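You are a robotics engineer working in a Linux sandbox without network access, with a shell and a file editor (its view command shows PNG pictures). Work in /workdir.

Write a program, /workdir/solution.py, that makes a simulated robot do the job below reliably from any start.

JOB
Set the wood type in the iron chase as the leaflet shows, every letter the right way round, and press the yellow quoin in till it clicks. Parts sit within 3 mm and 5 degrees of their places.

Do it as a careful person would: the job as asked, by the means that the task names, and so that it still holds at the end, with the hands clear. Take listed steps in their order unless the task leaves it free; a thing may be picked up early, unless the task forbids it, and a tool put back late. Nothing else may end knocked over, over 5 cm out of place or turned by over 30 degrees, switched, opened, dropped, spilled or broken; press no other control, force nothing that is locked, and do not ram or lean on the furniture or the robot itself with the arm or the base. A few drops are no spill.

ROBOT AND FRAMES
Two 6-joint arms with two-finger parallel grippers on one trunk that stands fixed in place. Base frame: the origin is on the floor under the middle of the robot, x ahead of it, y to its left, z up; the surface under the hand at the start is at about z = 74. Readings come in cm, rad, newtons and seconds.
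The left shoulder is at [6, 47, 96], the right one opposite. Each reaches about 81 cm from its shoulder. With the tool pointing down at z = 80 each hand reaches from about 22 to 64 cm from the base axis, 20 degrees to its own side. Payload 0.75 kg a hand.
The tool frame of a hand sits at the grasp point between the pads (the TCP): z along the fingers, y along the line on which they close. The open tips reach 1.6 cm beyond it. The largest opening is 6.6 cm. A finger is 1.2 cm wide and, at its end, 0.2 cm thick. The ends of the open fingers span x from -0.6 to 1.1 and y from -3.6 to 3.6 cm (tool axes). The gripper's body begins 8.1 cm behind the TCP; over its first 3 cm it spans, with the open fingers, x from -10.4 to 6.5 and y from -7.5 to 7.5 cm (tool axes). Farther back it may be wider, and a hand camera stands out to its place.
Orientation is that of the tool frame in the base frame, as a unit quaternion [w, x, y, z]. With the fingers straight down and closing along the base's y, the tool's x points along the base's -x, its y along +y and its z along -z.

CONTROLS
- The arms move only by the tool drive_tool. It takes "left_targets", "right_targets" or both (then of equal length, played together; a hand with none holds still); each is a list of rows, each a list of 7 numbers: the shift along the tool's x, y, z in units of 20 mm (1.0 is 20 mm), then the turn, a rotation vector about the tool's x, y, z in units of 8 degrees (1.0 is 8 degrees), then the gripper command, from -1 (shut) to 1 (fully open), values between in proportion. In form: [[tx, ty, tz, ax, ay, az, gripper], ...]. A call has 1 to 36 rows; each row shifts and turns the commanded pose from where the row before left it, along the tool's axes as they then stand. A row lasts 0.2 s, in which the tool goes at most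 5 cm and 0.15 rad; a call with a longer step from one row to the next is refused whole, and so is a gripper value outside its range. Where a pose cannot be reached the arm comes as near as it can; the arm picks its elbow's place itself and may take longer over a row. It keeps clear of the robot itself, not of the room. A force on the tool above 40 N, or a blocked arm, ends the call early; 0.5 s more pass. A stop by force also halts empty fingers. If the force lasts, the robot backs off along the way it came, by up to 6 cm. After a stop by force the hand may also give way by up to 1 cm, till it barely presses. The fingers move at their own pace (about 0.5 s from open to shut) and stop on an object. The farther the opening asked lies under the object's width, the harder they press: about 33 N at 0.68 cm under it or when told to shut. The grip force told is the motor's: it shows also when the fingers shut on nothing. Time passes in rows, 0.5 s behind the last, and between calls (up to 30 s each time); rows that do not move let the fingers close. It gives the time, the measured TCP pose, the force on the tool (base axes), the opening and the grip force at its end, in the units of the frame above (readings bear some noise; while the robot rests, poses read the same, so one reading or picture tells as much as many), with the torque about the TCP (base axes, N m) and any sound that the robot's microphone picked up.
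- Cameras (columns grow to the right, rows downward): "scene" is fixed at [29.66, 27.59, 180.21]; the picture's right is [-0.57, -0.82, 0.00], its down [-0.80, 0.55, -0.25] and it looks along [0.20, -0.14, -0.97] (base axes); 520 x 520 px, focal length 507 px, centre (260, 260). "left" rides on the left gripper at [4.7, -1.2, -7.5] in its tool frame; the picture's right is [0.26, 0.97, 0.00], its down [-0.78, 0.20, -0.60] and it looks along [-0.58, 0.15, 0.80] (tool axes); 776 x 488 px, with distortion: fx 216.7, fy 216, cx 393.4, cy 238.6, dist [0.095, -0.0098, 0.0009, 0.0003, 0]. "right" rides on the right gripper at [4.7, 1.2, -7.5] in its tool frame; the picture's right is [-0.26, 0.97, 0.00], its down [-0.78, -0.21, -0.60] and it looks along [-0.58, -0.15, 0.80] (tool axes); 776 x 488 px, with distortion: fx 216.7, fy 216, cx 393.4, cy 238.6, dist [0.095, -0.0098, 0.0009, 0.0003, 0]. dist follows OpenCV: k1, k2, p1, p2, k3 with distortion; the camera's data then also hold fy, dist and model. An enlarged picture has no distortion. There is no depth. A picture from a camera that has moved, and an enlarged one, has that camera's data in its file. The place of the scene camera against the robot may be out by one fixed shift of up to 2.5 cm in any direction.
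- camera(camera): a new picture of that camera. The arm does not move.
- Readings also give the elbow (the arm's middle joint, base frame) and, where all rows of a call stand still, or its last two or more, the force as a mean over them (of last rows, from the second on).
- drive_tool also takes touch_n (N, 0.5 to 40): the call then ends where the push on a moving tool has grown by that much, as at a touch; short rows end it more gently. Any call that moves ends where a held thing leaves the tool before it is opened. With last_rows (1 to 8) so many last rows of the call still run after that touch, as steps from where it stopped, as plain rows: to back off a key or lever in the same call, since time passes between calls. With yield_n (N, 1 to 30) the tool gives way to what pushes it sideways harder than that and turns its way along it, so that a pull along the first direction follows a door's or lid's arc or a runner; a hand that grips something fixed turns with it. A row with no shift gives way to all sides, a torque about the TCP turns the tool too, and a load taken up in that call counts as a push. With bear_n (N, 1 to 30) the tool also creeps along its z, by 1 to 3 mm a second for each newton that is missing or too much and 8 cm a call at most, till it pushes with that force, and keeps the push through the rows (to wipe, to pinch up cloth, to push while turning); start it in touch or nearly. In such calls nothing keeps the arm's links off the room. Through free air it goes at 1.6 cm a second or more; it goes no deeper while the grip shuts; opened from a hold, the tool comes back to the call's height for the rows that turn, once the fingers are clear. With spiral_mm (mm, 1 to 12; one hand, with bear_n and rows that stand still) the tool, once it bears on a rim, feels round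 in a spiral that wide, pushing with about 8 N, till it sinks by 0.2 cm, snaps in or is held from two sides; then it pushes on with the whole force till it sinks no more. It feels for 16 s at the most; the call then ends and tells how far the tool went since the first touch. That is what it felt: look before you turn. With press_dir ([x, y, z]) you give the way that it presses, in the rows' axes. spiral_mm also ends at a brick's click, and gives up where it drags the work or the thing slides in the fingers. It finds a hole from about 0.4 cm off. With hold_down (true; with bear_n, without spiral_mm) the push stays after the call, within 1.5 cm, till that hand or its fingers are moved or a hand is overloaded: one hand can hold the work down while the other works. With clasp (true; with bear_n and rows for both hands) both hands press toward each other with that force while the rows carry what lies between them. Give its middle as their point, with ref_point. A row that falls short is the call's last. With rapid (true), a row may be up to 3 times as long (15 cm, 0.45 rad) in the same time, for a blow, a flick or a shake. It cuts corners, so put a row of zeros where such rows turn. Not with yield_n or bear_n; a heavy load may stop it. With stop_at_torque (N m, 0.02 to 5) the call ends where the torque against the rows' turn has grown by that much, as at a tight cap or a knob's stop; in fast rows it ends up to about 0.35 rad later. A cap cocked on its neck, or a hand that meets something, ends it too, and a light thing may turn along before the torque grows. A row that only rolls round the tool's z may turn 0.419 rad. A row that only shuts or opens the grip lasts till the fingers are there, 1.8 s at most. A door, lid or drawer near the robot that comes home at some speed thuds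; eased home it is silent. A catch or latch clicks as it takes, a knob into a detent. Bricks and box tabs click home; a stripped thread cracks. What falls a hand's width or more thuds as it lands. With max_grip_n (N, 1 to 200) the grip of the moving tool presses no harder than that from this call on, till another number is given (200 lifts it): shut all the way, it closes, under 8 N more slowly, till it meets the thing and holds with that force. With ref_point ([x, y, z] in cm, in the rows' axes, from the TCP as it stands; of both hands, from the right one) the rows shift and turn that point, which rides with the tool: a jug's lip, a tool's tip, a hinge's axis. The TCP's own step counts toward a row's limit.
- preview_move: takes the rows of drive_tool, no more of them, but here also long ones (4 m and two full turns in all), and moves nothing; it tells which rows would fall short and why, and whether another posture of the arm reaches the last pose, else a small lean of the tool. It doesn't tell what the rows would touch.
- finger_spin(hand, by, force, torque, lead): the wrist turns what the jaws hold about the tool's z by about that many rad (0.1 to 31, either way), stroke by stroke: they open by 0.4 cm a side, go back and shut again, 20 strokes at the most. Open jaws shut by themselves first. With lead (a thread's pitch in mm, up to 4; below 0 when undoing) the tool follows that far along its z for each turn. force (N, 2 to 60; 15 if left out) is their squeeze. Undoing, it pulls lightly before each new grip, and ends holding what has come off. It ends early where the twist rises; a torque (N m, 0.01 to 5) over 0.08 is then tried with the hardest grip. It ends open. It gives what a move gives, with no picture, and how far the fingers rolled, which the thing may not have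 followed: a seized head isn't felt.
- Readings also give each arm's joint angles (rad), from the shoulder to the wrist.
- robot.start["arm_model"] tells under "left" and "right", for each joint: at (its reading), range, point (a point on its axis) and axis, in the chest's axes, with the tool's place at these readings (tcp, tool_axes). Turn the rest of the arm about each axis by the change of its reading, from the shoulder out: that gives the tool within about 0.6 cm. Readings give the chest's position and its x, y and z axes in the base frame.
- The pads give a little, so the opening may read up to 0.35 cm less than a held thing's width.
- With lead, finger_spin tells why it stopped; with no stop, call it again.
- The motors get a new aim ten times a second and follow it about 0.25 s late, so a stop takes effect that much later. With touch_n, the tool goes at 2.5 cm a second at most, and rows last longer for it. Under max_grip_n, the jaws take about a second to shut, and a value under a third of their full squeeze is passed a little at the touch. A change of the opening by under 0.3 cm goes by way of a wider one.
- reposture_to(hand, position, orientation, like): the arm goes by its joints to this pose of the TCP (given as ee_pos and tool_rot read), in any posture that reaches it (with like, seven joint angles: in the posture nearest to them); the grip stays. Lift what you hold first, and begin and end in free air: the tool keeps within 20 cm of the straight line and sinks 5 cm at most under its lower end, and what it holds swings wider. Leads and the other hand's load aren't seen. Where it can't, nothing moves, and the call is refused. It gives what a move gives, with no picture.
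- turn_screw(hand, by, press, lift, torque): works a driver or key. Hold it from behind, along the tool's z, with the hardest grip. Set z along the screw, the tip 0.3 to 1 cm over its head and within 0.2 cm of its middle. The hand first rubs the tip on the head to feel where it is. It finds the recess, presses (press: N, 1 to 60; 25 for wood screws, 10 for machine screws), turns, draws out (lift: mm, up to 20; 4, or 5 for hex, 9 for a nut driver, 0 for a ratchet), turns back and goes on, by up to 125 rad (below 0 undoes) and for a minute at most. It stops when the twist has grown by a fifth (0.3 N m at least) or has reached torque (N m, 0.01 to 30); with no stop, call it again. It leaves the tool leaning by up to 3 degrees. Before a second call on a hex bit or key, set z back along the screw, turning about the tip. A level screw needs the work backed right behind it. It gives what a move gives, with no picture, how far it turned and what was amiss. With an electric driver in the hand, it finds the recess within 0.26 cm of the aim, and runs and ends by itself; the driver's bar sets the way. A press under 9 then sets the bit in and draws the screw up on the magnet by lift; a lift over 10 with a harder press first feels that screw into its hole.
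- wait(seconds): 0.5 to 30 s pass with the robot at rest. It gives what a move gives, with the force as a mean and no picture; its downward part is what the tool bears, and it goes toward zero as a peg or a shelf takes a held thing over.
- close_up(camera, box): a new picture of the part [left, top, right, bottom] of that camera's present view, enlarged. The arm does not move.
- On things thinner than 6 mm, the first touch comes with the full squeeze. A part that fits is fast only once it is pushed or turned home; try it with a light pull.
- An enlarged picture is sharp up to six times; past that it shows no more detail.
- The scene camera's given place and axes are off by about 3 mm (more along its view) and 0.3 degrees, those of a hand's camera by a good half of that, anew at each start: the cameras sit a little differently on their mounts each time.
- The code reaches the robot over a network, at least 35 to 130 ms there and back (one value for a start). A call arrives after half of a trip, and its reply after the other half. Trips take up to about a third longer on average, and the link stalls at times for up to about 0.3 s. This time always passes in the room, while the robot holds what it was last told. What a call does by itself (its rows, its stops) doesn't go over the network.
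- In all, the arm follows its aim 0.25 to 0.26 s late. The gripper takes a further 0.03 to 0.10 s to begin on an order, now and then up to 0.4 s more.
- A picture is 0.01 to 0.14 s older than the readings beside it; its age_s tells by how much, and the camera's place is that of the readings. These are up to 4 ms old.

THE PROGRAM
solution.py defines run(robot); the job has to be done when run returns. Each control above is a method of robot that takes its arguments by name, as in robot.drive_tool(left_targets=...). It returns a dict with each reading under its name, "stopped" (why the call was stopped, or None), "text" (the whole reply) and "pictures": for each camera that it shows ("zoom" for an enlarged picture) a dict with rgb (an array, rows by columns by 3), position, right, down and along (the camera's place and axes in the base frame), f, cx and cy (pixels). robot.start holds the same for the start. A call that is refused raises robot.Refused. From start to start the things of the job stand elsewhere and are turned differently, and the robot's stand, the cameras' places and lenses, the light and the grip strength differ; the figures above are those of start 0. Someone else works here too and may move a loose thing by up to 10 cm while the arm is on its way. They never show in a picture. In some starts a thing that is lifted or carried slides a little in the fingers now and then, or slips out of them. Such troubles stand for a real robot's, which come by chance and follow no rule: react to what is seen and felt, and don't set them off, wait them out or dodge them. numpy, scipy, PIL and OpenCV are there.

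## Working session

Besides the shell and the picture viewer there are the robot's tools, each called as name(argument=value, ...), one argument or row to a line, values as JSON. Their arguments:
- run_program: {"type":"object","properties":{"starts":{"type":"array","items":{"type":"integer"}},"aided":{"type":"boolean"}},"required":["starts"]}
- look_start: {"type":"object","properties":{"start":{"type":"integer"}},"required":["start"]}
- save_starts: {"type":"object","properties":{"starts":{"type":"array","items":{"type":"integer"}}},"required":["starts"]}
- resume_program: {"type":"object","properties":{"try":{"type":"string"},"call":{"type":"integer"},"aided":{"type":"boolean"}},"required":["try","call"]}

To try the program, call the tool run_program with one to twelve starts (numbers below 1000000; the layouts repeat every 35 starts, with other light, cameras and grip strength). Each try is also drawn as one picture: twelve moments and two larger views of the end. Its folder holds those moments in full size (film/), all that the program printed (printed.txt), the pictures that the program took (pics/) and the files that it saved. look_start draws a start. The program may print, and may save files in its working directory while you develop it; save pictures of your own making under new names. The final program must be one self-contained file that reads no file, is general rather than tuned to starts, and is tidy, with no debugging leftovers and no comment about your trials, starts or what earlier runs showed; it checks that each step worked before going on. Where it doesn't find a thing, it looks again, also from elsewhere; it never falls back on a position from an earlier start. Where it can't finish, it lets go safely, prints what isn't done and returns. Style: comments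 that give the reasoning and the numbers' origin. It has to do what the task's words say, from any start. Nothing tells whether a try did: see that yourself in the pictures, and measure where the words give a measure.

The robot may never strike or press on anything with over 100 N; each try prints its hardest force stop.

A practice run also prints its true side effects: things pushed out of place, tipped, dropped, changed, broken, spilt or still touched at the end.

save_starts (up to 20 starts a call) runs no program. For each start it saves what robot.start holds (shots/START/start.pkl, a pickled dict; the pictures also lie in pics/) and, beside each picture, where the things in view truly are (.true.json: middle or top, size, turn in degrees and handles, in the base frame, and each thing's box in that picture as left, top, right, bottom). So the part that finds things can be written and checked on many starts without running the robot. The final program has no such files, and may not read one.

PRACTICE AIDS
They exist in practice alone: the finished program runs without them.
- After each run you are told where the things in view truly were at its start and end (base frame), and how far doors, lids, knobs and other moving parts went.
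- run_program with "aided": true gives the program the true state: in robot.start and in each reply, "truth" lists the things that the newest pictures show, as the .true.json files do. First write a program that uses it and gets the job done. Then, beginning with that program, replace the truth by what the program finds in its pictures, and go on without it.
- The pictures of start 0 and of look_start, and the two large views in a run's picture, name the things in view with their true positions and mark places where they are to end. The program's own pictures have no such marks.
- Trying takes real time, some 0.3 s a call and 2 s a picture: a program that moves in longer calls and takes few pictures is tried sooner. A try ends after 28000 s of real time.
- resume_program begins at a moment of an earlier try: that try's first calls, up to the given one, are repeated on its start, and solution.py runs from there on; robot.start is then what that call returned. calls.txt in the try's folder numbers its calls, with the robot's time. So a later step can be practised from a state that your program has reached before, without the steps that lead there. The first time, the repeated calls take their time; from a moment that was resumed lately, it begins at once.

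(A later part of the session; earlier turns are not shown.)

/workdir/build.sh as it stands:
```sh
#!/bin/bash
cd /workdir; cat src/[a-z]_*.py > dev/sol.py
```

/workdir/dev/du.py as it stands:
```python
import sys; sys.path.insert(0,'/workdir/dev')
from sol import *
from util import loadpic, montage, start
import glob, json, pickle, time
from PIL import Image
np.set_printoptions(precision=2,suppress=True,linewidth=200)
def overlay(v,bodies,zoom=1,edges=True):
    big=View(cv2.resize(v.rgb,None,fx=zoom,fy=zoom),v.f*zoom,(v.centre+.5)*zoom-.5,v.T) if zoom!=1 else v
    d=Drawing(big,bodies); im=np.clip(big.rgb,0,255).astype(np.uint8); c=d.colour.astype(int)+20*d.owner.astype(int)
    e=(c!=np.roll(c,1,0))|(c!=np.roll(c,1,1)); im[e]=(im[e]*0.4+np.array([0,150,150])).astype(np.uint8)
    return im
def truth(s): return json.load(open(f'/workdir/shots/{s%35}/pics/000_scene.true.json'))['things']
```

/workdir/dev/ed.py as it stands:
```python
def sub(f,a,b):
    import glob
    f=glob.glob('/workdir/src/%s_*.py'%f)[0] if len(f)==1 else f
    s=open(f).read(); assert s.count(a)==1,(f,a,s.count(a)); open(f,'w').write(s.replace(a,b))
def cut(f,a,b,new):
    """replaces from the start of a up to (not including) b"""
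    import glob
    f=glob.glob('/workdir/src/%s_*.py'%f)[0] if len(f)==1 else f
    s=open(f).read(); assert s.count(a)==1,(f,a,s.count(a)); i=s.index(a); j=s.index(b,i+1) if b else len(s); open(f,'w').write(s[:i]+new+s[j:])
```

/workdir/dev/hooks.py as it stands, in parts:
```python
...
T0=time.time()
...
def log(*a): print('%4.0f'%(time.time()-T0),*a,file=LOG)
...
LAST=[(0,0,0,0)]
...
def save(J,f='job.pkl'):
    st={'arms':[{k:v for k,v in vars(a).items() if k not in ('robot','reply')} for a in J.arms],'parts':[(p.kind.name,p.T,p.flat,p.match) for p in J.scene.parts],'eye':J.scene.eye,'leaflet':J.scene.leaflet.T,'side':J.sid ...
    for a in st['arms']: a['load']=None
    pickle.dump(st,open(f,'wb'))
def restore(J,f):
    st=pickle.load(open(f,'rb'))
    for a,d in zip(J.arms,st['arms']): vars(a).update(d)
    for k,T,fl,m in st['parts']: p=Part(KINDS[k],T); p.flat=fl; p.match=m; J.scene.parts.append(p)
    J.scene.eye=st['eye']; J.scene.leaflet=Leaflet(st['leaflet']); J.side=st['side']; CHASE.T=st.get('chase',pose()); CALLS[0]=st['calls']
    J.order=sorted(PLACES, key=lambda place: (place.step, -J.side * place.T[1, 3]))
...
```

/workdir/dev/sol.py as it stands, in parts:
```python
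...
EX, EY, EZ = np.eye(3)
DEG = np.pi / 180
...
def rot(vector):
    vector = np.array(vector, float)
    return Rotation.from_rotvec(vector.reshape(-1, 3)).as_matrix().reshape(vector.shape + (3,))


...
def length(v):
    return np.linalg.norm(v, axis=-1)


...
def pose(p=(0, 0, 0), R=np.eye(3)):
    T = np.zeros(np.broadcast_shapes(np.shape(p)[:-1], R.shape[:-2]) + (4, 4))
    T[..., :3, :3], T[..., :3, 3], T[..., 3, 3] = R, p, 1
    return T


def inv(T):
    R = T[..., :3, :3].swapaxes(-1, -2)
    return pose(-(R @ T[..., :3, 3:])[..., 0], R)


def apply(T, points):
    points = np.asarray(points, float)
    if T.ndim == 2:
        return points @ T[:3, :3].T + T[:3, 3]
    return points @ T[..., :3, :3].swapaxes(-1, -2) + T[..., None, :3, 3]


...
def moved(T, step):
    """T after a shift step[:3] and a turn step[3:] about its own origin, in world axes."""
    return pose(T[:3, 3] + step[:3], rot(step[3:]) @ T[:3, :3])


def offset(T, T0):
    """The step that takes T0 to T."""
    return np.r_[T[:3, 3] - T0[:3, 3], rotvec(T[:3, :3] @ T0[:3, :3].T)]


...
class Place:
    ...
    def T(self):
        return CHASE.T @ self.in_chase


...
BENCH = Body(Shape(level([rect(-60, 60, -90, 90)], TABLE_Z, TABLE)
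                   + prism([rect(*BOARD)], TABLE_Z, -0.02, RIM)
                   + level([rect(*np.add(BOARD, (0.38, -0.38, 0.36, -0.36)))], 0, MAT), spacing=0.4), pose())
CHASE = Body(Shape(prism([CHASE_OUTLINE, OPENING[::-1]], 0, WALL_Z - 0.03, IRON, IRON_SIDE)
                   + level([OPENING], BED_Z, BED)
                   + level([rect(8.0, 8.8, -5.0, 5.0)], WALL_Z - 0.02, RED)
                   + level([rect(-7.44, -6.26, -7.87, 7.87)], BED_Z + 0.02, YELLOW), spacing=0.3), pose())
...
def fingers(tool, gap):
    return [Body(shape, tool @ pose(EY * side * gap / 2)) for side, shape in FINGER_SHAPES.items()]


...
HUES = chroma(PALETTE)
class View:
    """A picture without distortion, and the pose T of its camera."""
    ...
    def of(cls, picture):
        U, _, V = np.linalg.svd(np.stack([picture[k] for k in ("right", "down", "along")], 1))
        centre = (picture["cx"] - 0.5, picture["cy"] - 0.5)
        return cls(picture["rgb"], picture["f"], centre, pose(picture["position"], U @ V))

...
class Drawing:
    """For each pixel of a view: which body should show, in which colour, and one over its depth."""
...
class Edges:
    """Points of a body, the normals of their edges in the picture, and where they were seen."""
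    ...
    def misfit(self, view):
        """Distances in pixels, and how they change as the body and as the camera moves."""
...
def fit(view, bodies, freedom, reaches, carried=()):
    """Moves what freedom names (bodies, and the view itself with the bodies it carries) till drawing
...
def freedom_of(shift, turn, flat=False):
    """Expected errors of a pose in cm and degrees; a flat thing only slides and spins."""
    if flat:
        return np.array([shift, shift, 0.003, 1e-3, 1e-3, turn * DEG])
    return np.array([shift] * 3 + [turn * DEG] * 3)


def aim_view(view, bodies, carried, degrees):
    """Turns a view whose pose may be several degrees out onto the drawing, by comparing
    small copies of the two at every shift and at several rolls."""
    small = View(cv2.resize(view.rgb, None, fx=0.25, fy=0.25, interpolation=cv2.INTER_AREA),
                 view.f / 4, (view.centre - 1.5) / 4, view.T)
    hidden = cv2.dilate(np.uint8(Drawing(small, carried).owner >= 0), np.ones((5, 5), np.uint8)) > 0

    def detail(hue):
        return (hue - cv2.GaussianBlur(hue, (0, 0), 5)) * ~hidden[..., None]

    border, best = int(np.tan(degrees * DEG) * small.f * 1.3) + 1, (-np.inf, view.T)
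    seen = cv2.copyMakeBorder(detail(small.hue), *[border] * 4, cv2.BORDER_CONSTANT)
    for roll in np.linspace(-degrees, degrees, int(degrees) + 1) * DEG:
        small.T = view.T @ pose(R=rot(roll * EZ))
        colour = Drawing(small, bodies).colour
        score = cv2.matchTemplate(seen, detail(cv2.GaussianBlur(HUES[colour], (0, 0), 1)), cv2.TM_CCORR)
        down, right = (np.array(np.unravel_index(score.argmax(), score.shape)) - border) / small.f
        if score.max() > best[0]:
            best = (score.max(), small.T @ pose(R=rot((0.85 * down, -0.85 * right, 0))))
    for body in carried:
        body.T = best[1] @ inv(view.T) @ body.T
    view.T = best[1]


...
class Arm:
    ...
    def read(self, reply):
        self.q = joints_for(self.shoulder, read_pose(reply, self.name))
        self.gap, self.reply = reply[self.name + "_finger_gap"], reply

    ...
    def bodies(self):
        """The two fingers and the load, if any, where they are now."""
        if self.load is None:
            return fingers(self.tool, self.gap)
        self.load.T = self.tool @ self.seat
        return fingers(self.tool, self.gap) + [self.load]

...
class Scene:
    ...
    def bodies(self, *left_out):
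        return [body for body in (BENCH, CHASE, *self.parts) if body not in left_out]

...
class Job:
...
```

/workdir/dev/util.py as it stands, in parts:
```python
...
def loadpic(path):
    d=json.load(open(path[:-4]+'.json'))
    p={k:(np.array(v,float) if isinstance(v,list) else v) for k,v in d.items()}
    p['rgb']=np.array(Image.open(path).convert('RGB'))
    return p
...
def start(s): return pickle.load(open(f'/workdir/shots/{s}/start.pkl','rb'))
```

```bash
cd /workdir && W=200 dev/lg 024_start26 | grep -v "slide\| way\|lower" | sed -n '1,13p';  W=120 dev/lg 024_start33 | sed -n '1,16p'; python -c "
from PIL import Image
ims=[Image.open('runs/024_start26/ov/%03d.jpg'%k) for k in (1,3,5,33)]
w,h=ims[0].size
W=Image.new('RGB',(w*2,h*2)); [W.paste(im,(k%2*w,k//2*h)) for k,im in enumerate(ims)]; W.save('pics/t.png')"
```

```text
 9 chase (array([42.76, 1.96, 74.9 ]), array([0. , 0. , 0.02])) ((0.9050064184852374), 779, np.float64(0.7273622047244095), 1016)
 38 survey 19 missing [] st:98/0 st:100/0 qu:89/0 Y:94/0 N:92/0 A:91/0 B:93/0 T:85/0 M:75/0 H:84/0 G:88/0 R:94/0 R:77/0 *:90/0 *:97/0 I:100/0 R:86/0 E:90/0 D:89/0
 48 look 1 r NO 0.59/230 0.35/846 ch [ 0.01 -0.01 -0. ] corr 0.00 0.00
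 55 look 2 r ok 0.57/253 0.62/677 ch [ 0.02 0.02 -0.06] corr 1.27 5.25
 59 look 3 r NO 0.56/385 0.59/620 ch [ 0.02 0.02 -0.06] corr 0.00 0.00
 64 look 4 r ok 0.66/361 0.56/341 ch [ 0.02 0.02 -0.06] corr 0.23 0.86
 67 look 5 r NO 0.56/108 0.59/413 ch [ 0.02 0.02 -0.06] corr 0.00 0.00
 72 look 6 r NO 0.66/176 0.35/325 ch [ 0.02 0.02 -0.06] corr 0.00 0.00
 74 look 7 r NO 0.51/63 0.48/633 ch [ 0.02 0.02 -0.06] corr 0.00 0.00
 83 look 8 r ok 0.71/320 0.67/546 ch [-0.01 0.04 -0.04] corr 1.12 0.30
 90 look 9 r NO 0.58/334 0.52/293 ch [-0.01 0.04 -0.04] corr 0.00 0.00
 94 look 10 r NO 0.23/108 0.35/428 ch [-0.01 0.04 -0.04] corr 0.00 0.00
 99 look 11 r ok 0.49/166 0.99/382 ch [-0.13 -1.16 0.25] corr 0.06 0.16
 9 chase (array([41.05, 0.78, 74.9 ]), array([0. , 0. , 0.1])) ((0.9457964601769911), 904, np.float64(0.9305711086226204
 31 survey 19 missing [] st:99/0 st:97/0 qu:92/0 M:86/0 A:80/0 Y:84/0 N:93/0 R:80/0 R:82/0 G:95/0 E:83/0 T:92/0 H:73/0 *
 41 look 1 r ok 0.94/270 0.96/874 ch [ 0.01 -0.01 0.01] corr 3.37 5.26
 49 look 2 r ok 0.70/196 0.97/717 ch [ 0.01 0.01 -0.02] corr 0.07 0.16
 53 look 3 r ok 0.90/357 0.99/622 ch [0.01 0.01 0.03] corr 0.02 0.04
 59 look 4 r ok 0.91/301 0.86/298 ch [0.06 0.09 0.12] corr 0.11 0.03
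 63 look 5 r ok 0.52/99 0.94/430 ch [-0.24 -0.21 -0.11] corr 0.04 0.12
 69 look 6 r ok 0.96/199 0.99/336 ch [-0. 0.02 0.05] corr 0.02 0.02
 81 look 7 l ok 0.98/255 0.94/886 ch [-0.01 -0. 0.04] corr 1.03 2.07
 90 look 8 l ok 0.93/369 0.98/670 ch [-0. 0.01 0.07] corr 0.22 0.15
 97 look 9 l ok 0.96/315 0.77/286 ch [-0. -0. 0.06] corr 0.35 0.14
 101 look 10 l ok 0.75/75 0.97/419 ch [-0.33 0.05 0.3 ] corr 0.09 0.31
 105 look 11 l ok 0.95/248 0.84/312 ch [ 0.01 -0.02 -0.08] corr 0.03 0.05
 108 look 12 l ok 1.00/84 0.97/630 ch [ 0.01 -0. 0.06] corr 0.03 0.02
 109 > take M(5.38 -21.04 1.00 y-65.9 t0.0) #50
 119 look 13 r ok 0.98/169 0.94/49 ch [ 0.01 -0.01 0.02] corr 0.01 0.03 M(5.41 -21.03 1.00 y-66.2 t0.0) 0.90
```

View /workdir/pics/t.png

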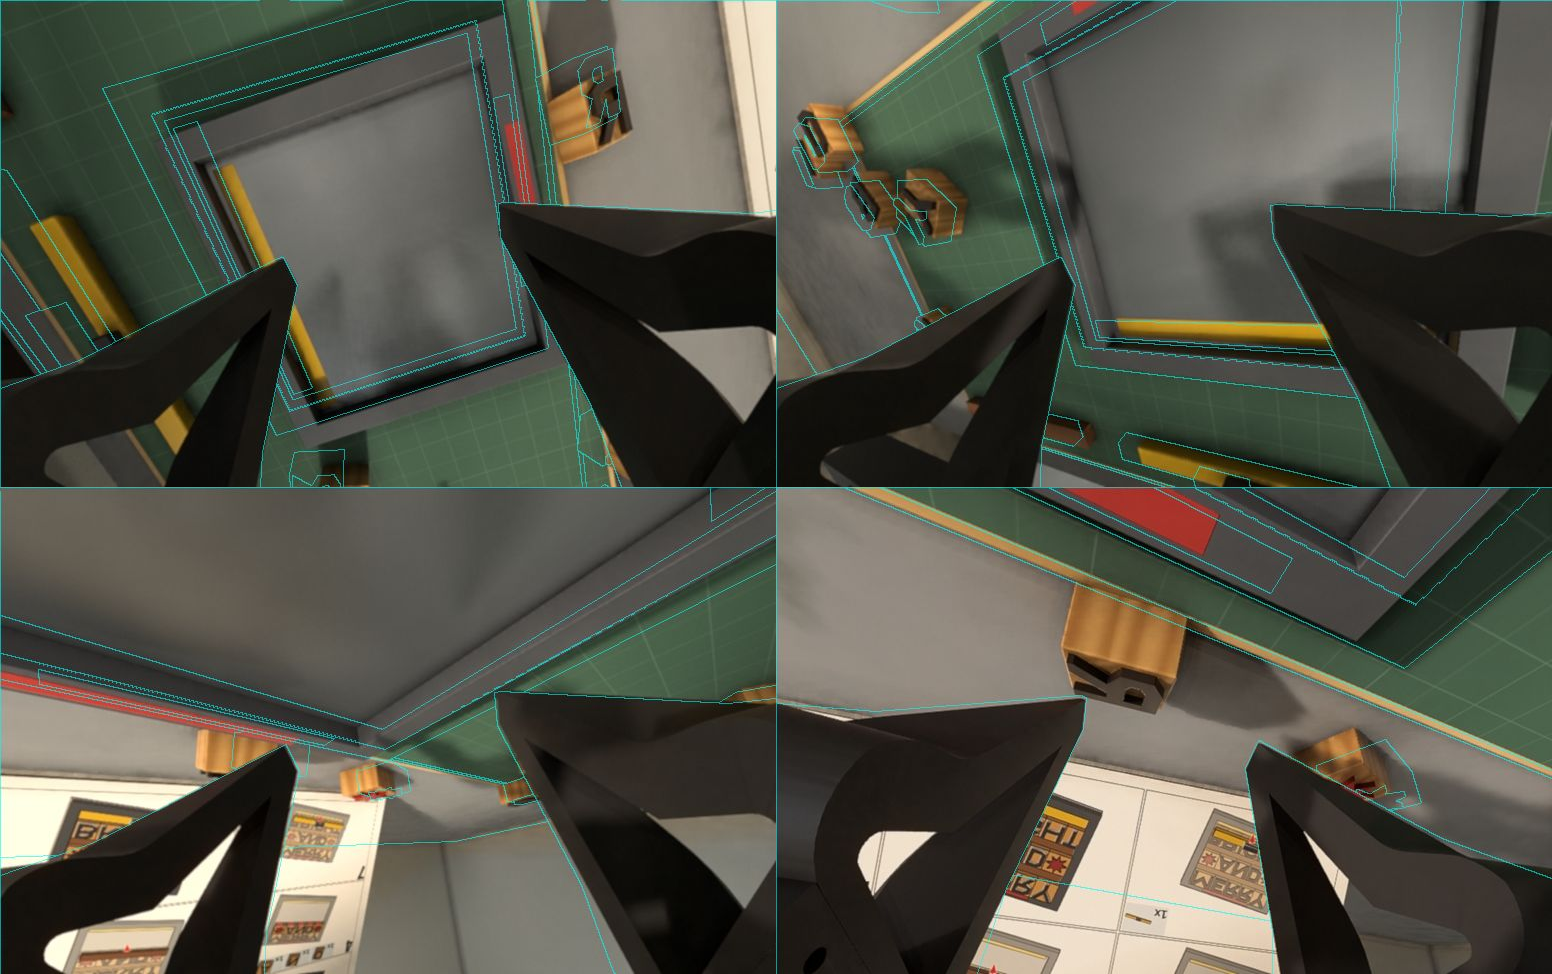

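```bash
cd /workdir/dev && python - <<'E'
from ed import *
cut('c',"def aim_view(view, bodies, carried, degrees):",None,'''def aim_view(view, bodies, carried, expected):
    """Brings a view that may be centimetres and degrees out near enough for its edges to be sought. Edges
    look much alike, so this goes by the hues of whole areas, in a small copy of the picture."""
    small = View(cv2.resize(view.rgb, None, fx=0.25, fy=0.25, interpolation=cv2.INTER_AREA),
                 view.f / 4, (view.centre - 1.5) / 4, view.T)
    clear = cv2.dilate(np.uint8(Drawing(small, carried).owner >= 0), np.ones((5, 5), np.uint8)) == 0
    grid = np.dstack(np.meshgrid(np.arange(small.width), np.arange(small.height)))
    rays = np.dstack([(grid - small.centre) / small.f, np.ones(clear.shape)])

    def compare(blur):
        """The places that should show, and the picture's and the drawing's hues there."""
        drawing = Drawing(small, bodies)
        points = apply(small.T, rays / drawing.near[..., None])
        use = clear & (np.abs(points[..., 0] + 4) < 21) & (np.abs(points[..., 1]) < 45)     # short of the leaflet
        share = cv2.GaussianBlur(np.float32(use), (0, 0), blur)[..., None] + 1e-6
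        seen, drawn = (cv2.GaussianBlur(hue[..., :2] * use[..., None], (0, 0), blur) / share
                       for hue in (small.hue, HUES[drawing.colour]))
        return use, points, seen - seen[use].mean(0), drawn - drawn[use].mean(0)

    def settle(T):
        small.T = T
        for blur in (9, 7, 5, 4, 3, 2.5, 2, 1.5, 1.2):
            use, points, seen, drawn = compare(blur)
            slopes = np.stack(np.gradient((seen + drawn) / 2, axis=(1, 0)), -1)[use].reshape(-1, 2)
            points, error = np.repeat(points[use], 2, 0), (seen - drawn)[use].ravel()
            J = Edges(BENCH, points, slopes, 0, None).misfit(small)[2]
            weight = 1 / (0.1 ** 2 + error ** 2) / (4 * blur ** 2)
            step = np.linalg.solve(J.T @ (J * weight[:, None]) + np.diag(expected ** -2.0),
                                   -J.T @ (weight * error) - offset(small.T, view.T) / expected ** 2)
            small.T = moved(small.T, 1.3 * step)
        return (seen * drawn)[use].sum() / np.sqrt((seen[use] ** 2).sum() * (drawn[use] ** 2).sum()), small.T

    best = settle(view.T)
    for turn in (EX, -EX, EY, -EY):
        if best[0] < 0.9:
            best = max(best, settle(view.T @ pose(R=rot(8 * DEG * turn))), key=lambda result: result[0])
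    for body in carried:
        body.T = best[1] @ inv(view.T) @ body.T
    view.T = best[1]
    return best[0]
''')
E
cd ..; ./build.sh; cat > dev/a1.py <<'E'
from hooks import *
import re
def load(run,s):
    class R: pass
    r=R(); r.start=start(s); J=Job(r); d='/workdir/runs/'+run
    restore(J,sorted(glob.glob(d+'/st/*.pkl'),key=lambda f:int(os.path.basename(f)[:-4]))[0]); CHASE.T=pose()
    m=re.search(r'chase \(array\(\[(.*?)\]',open(d+'/log.txt').read()); c=np.array(eval(m[1]))
    views=[]
    for f in sorted(glob.glob(d+'/pics/*_zoom.json')):
        p=loadpic(f[:-5]+'.png') if 1 else None
        if p['position'][2]<130: views.append(p)
        if len(views)==14: break
    return J,pose(-c),views
if __name__=='__main__':
  for run,s in (('024_start26',26),('024_start33',33)):
    J,base,pics=load(run,s)
    for k,p in enumerate(pics):
        v=View.of(p); v.T=base@v.T; T0=v.T
        a=J.arms[1] if k<(12 if s==26 else 6) else J.arms[0]
        hand=fingers(v.T@inv(a.mount),6.6); t=time.time()
        sc=aim_view(v,J.scene.bodies(),hand,np.array([2,2,1,.08,.08,.08])); T1=v.T; t=time.time()-t
        m,_=fit(v,J.scene.bodies()+hand,{v:freedom_of(.5,2),CHASE:freedom_of(.02,.1,True)},(12,6,3),hand); CHASE.T=pose()
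        print(k,'%.2f %.1fs'%(sc,t),offset(v.T,T0)[:3],offset(v.T,T0)[3:]/DEG,'fine %.2f %.2f'%(length(offset(v.T,T1)[:3]),length(offset(v.T,T1)[3:])/DEG),'%.2f/%d %.2f/%d'%tuple(LAST[0]))
E
grep -n "def loadpic" -A8 dev/util.py; cd dev; OMP_NUM_THREADS=1 python a1.py
```

```text
3:def loadpic(path):
4-    d=json.load(open(path[:-4]+'.json'))
5-    p={k:(np.array(v,float) if isinstance(v,list) else v) for k,v in d.items()}
6-    p['rgb']=np.array(Image.open(path).convert('RGB'))
7-    return p
8-def project(p,P):
9-    d=np.asarray(P,float)-p['position']
10-    z=d@p['along']; x=d@p['right']/z; y=d@p['down']/z
11-    if p.get('dist') is not None:
0 0.95 0.2s [0.33 0.65 0.67] [ 3.12  2.91 -2.28] fine 0.30 0.77 0.00/0 0.00/0
1 0.95 0.2s [-0.01  0.85  0.31] [ 2.54  2.3  -3.81] fine 0.13 0.20 0.00/0 0.00/0
2 0.94 0.2s [0.25 0.37 0.17] [ 2.64  2.47 -3.52] fine 0.21 0.58 0.00/0 0.00/0
3 0.95 0.3s [0.04 1.73 0.64] [ 2.12  2.44 -4.  ] fine 0.51 0.99 0.00/0 0.00/0
4 0.96 0.2s [0.88 1.28 0.14] [ 2.79  2.71 -3.3 ] fine 0.94 2.41 0.00/0 0.00/0
5 0.94 0.2s [0.38 0.8  0.54] [ 2.66  2.55 -3.74] fine 0.22 0.73 0.00/0 0.00/0
6 0.95 0.2s [0.45 0.68 0.56] [ 2.93  2.93 -2.66] fine 0.28 0.86 0.00/0 0.00/0
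7 0.94 0.2s [0.26 0.36 0.16] [ 2.64  2.45 -3.6 ] fine 0.35 0.51 0.00/0 0.00/0
8 0.96 0.3s [0.04 1.76 0.81] [ 2.19  2.56 -4.12] fine 0.69 1.78 0.00/0 0.00/0
9 0.96 0.2s [0.94 1.28 0.14] [ 2.83  2.65 -3.23] fine 0.73 0.77 0.00/0 0.00/0
10 0.94 0.2s [0.41 0.77 0.55] [ 2.69  2.4  -3.78] fine 0.21 0.69 0.00/0 0.00/0
11 0.95 0.2s [0.44 0.67 0.59] [ 2.99  2.82 -2.78] fine 0.34 0.95 0.00/0 0.00/0
12 0.96 0.2s [0.93 2.45 0.37] [-1.48  3.96  2.67] fine 0.34 0.83 0.00/0 0.00/0
13 0.96 0.2s [0.28 2.46 0.1 ] [-0.93  3.47  3.7 ] fine 0.38 0.52 0.00/0 0.00/0
0 0.94 0.2s [-3.11  1.16  0.57] [-0.53 -3.9   3.58] fine 0.24 0.61 0.00/0 0.00/0
1 0.95 0.2s [-2.53  0.81  0.45] [-0.41 -3.61  4.41] fine 0.03 0.19 0.00/0 0.00/0
2 0.95 0.2s [-2.75  1.26  0.85] [-0.65 -3.72  4.1 ] fine 0.16 0.46 0.00/0 0.00/0
3 0.95 0.2s [-2.81  0.56  0.15] [-0.   -3.21  4.69] fine 0.15 0.19 0.00/0 0.00/0
4 0.92 0.2s [-2.8   0.78  0.31] [-0.66 -4.    3.95] fine 0.70 1.71 0.00/0 0.00/0
5 0.93 0.2s [-3.04  1.13  0.56] [-0.35 -3.46  4.41] fine 0.23 0.71 0.00/0 0.00/0
6 0.94 0.2s [-1.66  0.59  0.42] [-1.68  1.08 -0.66] fine 0.50 1.20 0.00/0 0.00/0
7 0.95 0.2s [-1.63  0.57  0.18] [-1.38  0.59  0.08] fine 0.24 0.77 0.00/0 0.00/0
8 0.95 0.2s [-1.74  0.31  0.28] [-1.41  0.74  0.27] fine 0.17 0.78 0.00/0 0.00/0
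9 0.93 0.2s [-1.41  0.52  0.32] [-1.2   0.09  0.28] fine 0.47 1.45 0.00/0 0.00/0
10 0.96 0.2s [-1.65  0.49  0.35] [-1.38  0.89  0.06] fine 0.30 0.92 0.00/0 0.00/0
11 0.96 0.2s [-1.63  0.57  0.35] [-1.56  1.14 -0.38] fine 0.14 0.65 0.00/0 0.00/0
12 0.89 0.9s [-2.54  0.59  0.16] [-1.34 -3.35  4.33] fine 0.02 0.23 0.00/0 0.00/0
13 0.78 1.4s [-2.48  0.66  0.17] [-1.55 -3.18  4.27] fine 0.61 2.25 0.00/0 0.00/0
```

```bash
cd /workdir; wc -l src/*; cat build.sh; cat solution.py; cat dev/x2.py; cat dev/hooks.py; cat dev/ed.py; cat dev/lg
```

```text
    79 src/a_geometry.py
   261 src/b_things.py
   309 src/c_vision.py
   254 src/d_search.py
    51 src/e_kinematics.py
   255 src/f_arm.py
   264 src/g_scene.py
   276 src/h_planner.py
   365 src/i_job.py
  2114 total
#!/bin/bash
cd /workdir; cat src/[a-z]_*.py > dev/sol.py
import sys; sys.path.insert(0,'/workdir/dev')
import os; os.environ['OMP_NUM_THREADS']='1'
import importlib
def run(robot): importlib.import_module(open('/workdir/dev/which').read().strip()).run(robot)
from hooks import *
def run(robot):
    cfg=json.load(open('/workdir/dev/cfg.json')); C=Counting(robot)
    if cfg.get('from'): C.start=start(0)
    J=Job(C)
    if cfg.get('from'): restore(J,'/workdir/runs/'+cfg['from'])
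    else: J.prepare()
    try:
        for k in range(cfg.get('n',150)):
            try:
                if not J.advance(): break
            except Setback: J.recover()
    except Stuck as e: print('Not done',e)
    J.survey(); print(EVENTS)
from du import *
import sol, os
T0=time.time()
LOG=open('log.txt','w',buffering=1) if '/runs/' in os.getcwd() else sys.stdout
def log(*a): print('%4.0f'%(time.time()-T0),*a,file=LOG)
N=[0]
def wrap(cls,name,after=None,before=None):
    f=getattr(cls,name); static=isinstance(cls.__dict__.get(name),staticmethod)
    def g(*a,**k):
        if before: before(*a,**k)
        r=f(*a,**k)
        if after: after(r,*a,**k)
        return r
    setattr(cls,name,staticmethod(g) if static else g)
def ps(p): return '%s(%.2f %.2f %.2f y%.1f t%.1f%s)'%(p.kind.name[:2],*p.middle,np.arctan2(p.T[1,0],p.T[0,0])/DEG,np.arccos(np.clip(p.T[2,2],-1,1))/DEG,'' if p.flat else '~')
def after_look(r,S,arm,*subj):
    v,hand,ok=r; N[0]+=1
    sl=arm.camera_slopes(); sp=np.sqrt(np.diag(sl@arm.doubt@sl.T))
    d=offset(v.T,arm._exp)
    log('look',N[0],arm.name[0],'ok' if ok else 'NO','%.2f/%d %.2f/%d'%tuple(LAST[0]),'ch',np.r_[CHASE.T[:2,3],rotvec(CHASE.T[:3,:3])[2]/DEG],'corr %.2f %.2f'%(length(d[:3]),length(d[3:])/DEG),*['%s %.2f%s'%(ps(p),p.seen,'' if p in S.parts else ' LOST') for p in list(subj)+[arm.load]*(arm.load is not None)])
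    os.makedirs('ov',exist_ok=True); Image.fromarray(overlay(v,S.bodies()+hand)).save('ov/%03d.jpg'%N[0],quality=80)
def after_photo(v,arm): arm._exp=v.T.copy()
LAST=[(0,0,0,0)]
_fit=sol.fit
def fit2(view,bodies,freedom,reaches,carried=()):
    r=_fit(view,bodies,freedom,reaches,carried)
    if view in freedom: LAST[0]=(*r[0].get(BENCH,(0,0)),*r[0].get(CHASE,(0,0)))
    return r
sol.fit=fit2
wrap(Scene,'look',after_look); wrap(Arm,'photograph',after_photo)
wrap(Scene,'find_chase',lambda r,S:log('chase',None if r is None else (inv(r)[:3,3],rotvec(r[:3,:3])/DEG),LAST[0]))
wrap(Scene,'survey',lambda r,S:log('survey',len(S.parts),'missing',[k.name for k in S.missing()],' '.join('%s:%d/%d'%(p.kind.name[:2],p.match*100,p.seen*100) for p in S.parts)) or log('  poses',*map(ps,S.parts)))
wrap(Scene,'forget',lambda r,S,p:log('FORGET',ps(p),p.seen))
wrap(Scene,'find_fingers',lambda r,S,a,v,h:log('fingers',a.errors[18:21]))
def lean(T): return np.arccos(-T[2,2])/DEG
def tr(name,fmt=lambda *a,**k:''):
    f=getattr(Job,name)
    def g(J,*a,**k):
        log('>',name,fmt(J,*a,**k),'#%d'%CALLS[0])
        try: return f(J,*a,**k)
        except (Setback,Stuck) as e:
            if not hasattr(e,'told'): e.told=1; log('!!',type(e).__name__,e,'#%d'%CALLS[0]); EVENTS.append(str(e)[:60])
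            raise
    setattr(Job,name,g)
CALLS=[0]; EVENTS=[]
class Counting:
    def __init__(s,r): s.r=r; s.start=r.start
    def __getattr__(s,n):
        f=getattr(s.r,n)
        def g(**k):
            r=f(**k); CALLS[0]+=1
            for l in r['text'].split('\n'):
                if any(w in l.lower() for w in ('sound','click','thud','heard')): log('SOUND',l); EVENTS.append(l[:40])
            return r
        return g
tr('take',lambda J,r:ps(r.part)); tr('put',lambda J,r,a,p:p and p.kind.name); tr('recover'); tr('push',lambda J,p,t,w,at,f:(ps(p),at)); tr('lock'); tr('fetch',lambda J,p,pl,l:(p.kind.name,bool(pl)))
wrap(Job,'lower',lambda r,J,a,T,p:log('  lower',a.name[0],'lean %.0f elbow %.2f'%(lean(T),a.q[2]),r))
wrap(Arm,'grip',lambda r,a,o:log('  grip %.2f gap %.2f'%(o,a.gap)))
def after_slide(r,a,T,stride=0,force=NO_FORCE,free=True,**k):
    if not free:
        p=a.seat[:3,3] if a.load is not None else TIP
        log('  slide',force,apply(a.tool,p),'miss',apply(a.tool,p)-apply(T,p),offset(a.tool,T)[3:]/DEG)
wrap(Arm,'slide',after_slide)
def after_load(r,S,v,a,o):
    d=offset(a.seat,a._seat); log('  seat',d[:3],d[3:]/DEG,'y %.2f'%a.seat[1,3])
wrap(Scene,'follow_load',after_load,lambda S,v,a,o:setattr(a,'_seat',a.seat))
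wrap(Route,'grasp',lambda r,R:log('  grasp cost %.1f'%r[0],r[1].name[0],'w',r[3],'tip',apply(r[2],TIP),'lean %.0f'%lean(R.part.T@r[2])))
wrap(Route,'way_down',lambda r,R,a,f:log('  way',f,r and len(r),r and r[0][0][:3,3],r and r[-1][0][:3,3]))
def save(J,f='job.pkl'):
    st={'arms':[{k:v for k,v in vars(a).items() if k not in ('robot','reply')} for a in J.arms],'parts':[(p.kind.name,p.T,p.flat,p.match) for p in J.scene.parts],'eye':J.scene.eye,'leaflet':J.scene.leaflet.T,'side':J.side,'chase':CHASE.T,'calls':CALLS[0]}
    for a in st['arms']: a['load']=None
    pickle.dump(st,open(f,'wb'))
def restore(J,f):
    st=pickle.load(open(f,'rb'))
    for a,d in zip(J.arms,st['arms']): vars(a).update(d)
    for k,T,fl,m in st['parts']: p=Part(KINDS[k],T); p.flat=fl; p.match=m; J.scene.parts.append(p)
    J.scene.eye=st['eye']; J.scene.leaflet=Leaflet(st['leaflet']); J.side=st['side']; CHASE.T=st.get('chase',pose()); CALLS[0]=st['calls']
    J.order=sorted(PLACES, key=lambda place: (place.step, -J.side * place.T[1, 3]))
def snap(J):
    os.makedirs('st',exist_ok=True); save(J,'st/%d.pkl'%CALLS[0])
wrap(Job,'advance',before=snap)
JL=open('joints.txt','w',buffering=1) if '/runs/' in os.getcwd() else sys.stdout
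def before_follow(a,path,force=NO_FORCE,free=True,**k): a._q0=a.q.copy()
def after_follow(r,a,path,force=NO_FORCE,free=True,**k):
    if length(force)>3: log('  press',force,apply(a.tool,TIP),a.reply[a.name+'_wrist_force'])
    I=lambda v:np.int32(np.round(np.array(v)*1000)); aim=joints_for(a.shoulder,a.ordered)
    print('#%d'%CALLS[0],a.name[0],'F' if free else 'c','q',a.q,'d',I(path[-1]-a._q0),'res',I(a.q-path[-1]),'q-aim',I(a.q-aim),'sag',I(a.lag[:,0]),'w',I(a.lag[:,1]),file=JL)
    DATA.append((a.name,free,np.array(force),a._q0,np.array(path),a.q.copy(),aim,a.load is not None,a.reply[a.name+'_wrist_force']))
DATA=[]
wrap(Arm,'follow',after_follow,before_follow)
import atexit
if '/runs/' in os.getcwd(): atexit.register(lambda:pickle.dump(DATA,open('moves.pkl','wb')))
def sub(f,a,b):
    import glob
    f=glob.glob('/workdir/src/%s_*.py'%f)[0] if len(f)==1 else f
    s=open(f).read(); assert s.count(a)==1,(f,a,s.count(a)); open(f,'w').write(s.replace(a,b))
def cut(f,a,b,new):
    """replaces from the start of a up to (not including) b"""
    import glob
    f=glob.glob('/workdir/src/%s_*.py'%f)[0] if len(f)==1 else f
    s=open(f).read(); assert s.count(a)==1,(f,a,s.count(a)); i=s.index(a); j=s.index(b,i+1) if b else len(s); open(f,'w').write(s[:i]+new+s[j:])
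#!/bin/bash
# compact log
d=$(ls -d /workdir/runs/$1* | head -1); shift
grep -v "grasp cost\|  seat\|  grip\|> fetch\|fingers\|  poses" $d/log.txt | sed 's/np.float64//; s/  */ /g' | cut -c1-${W:-150}
```

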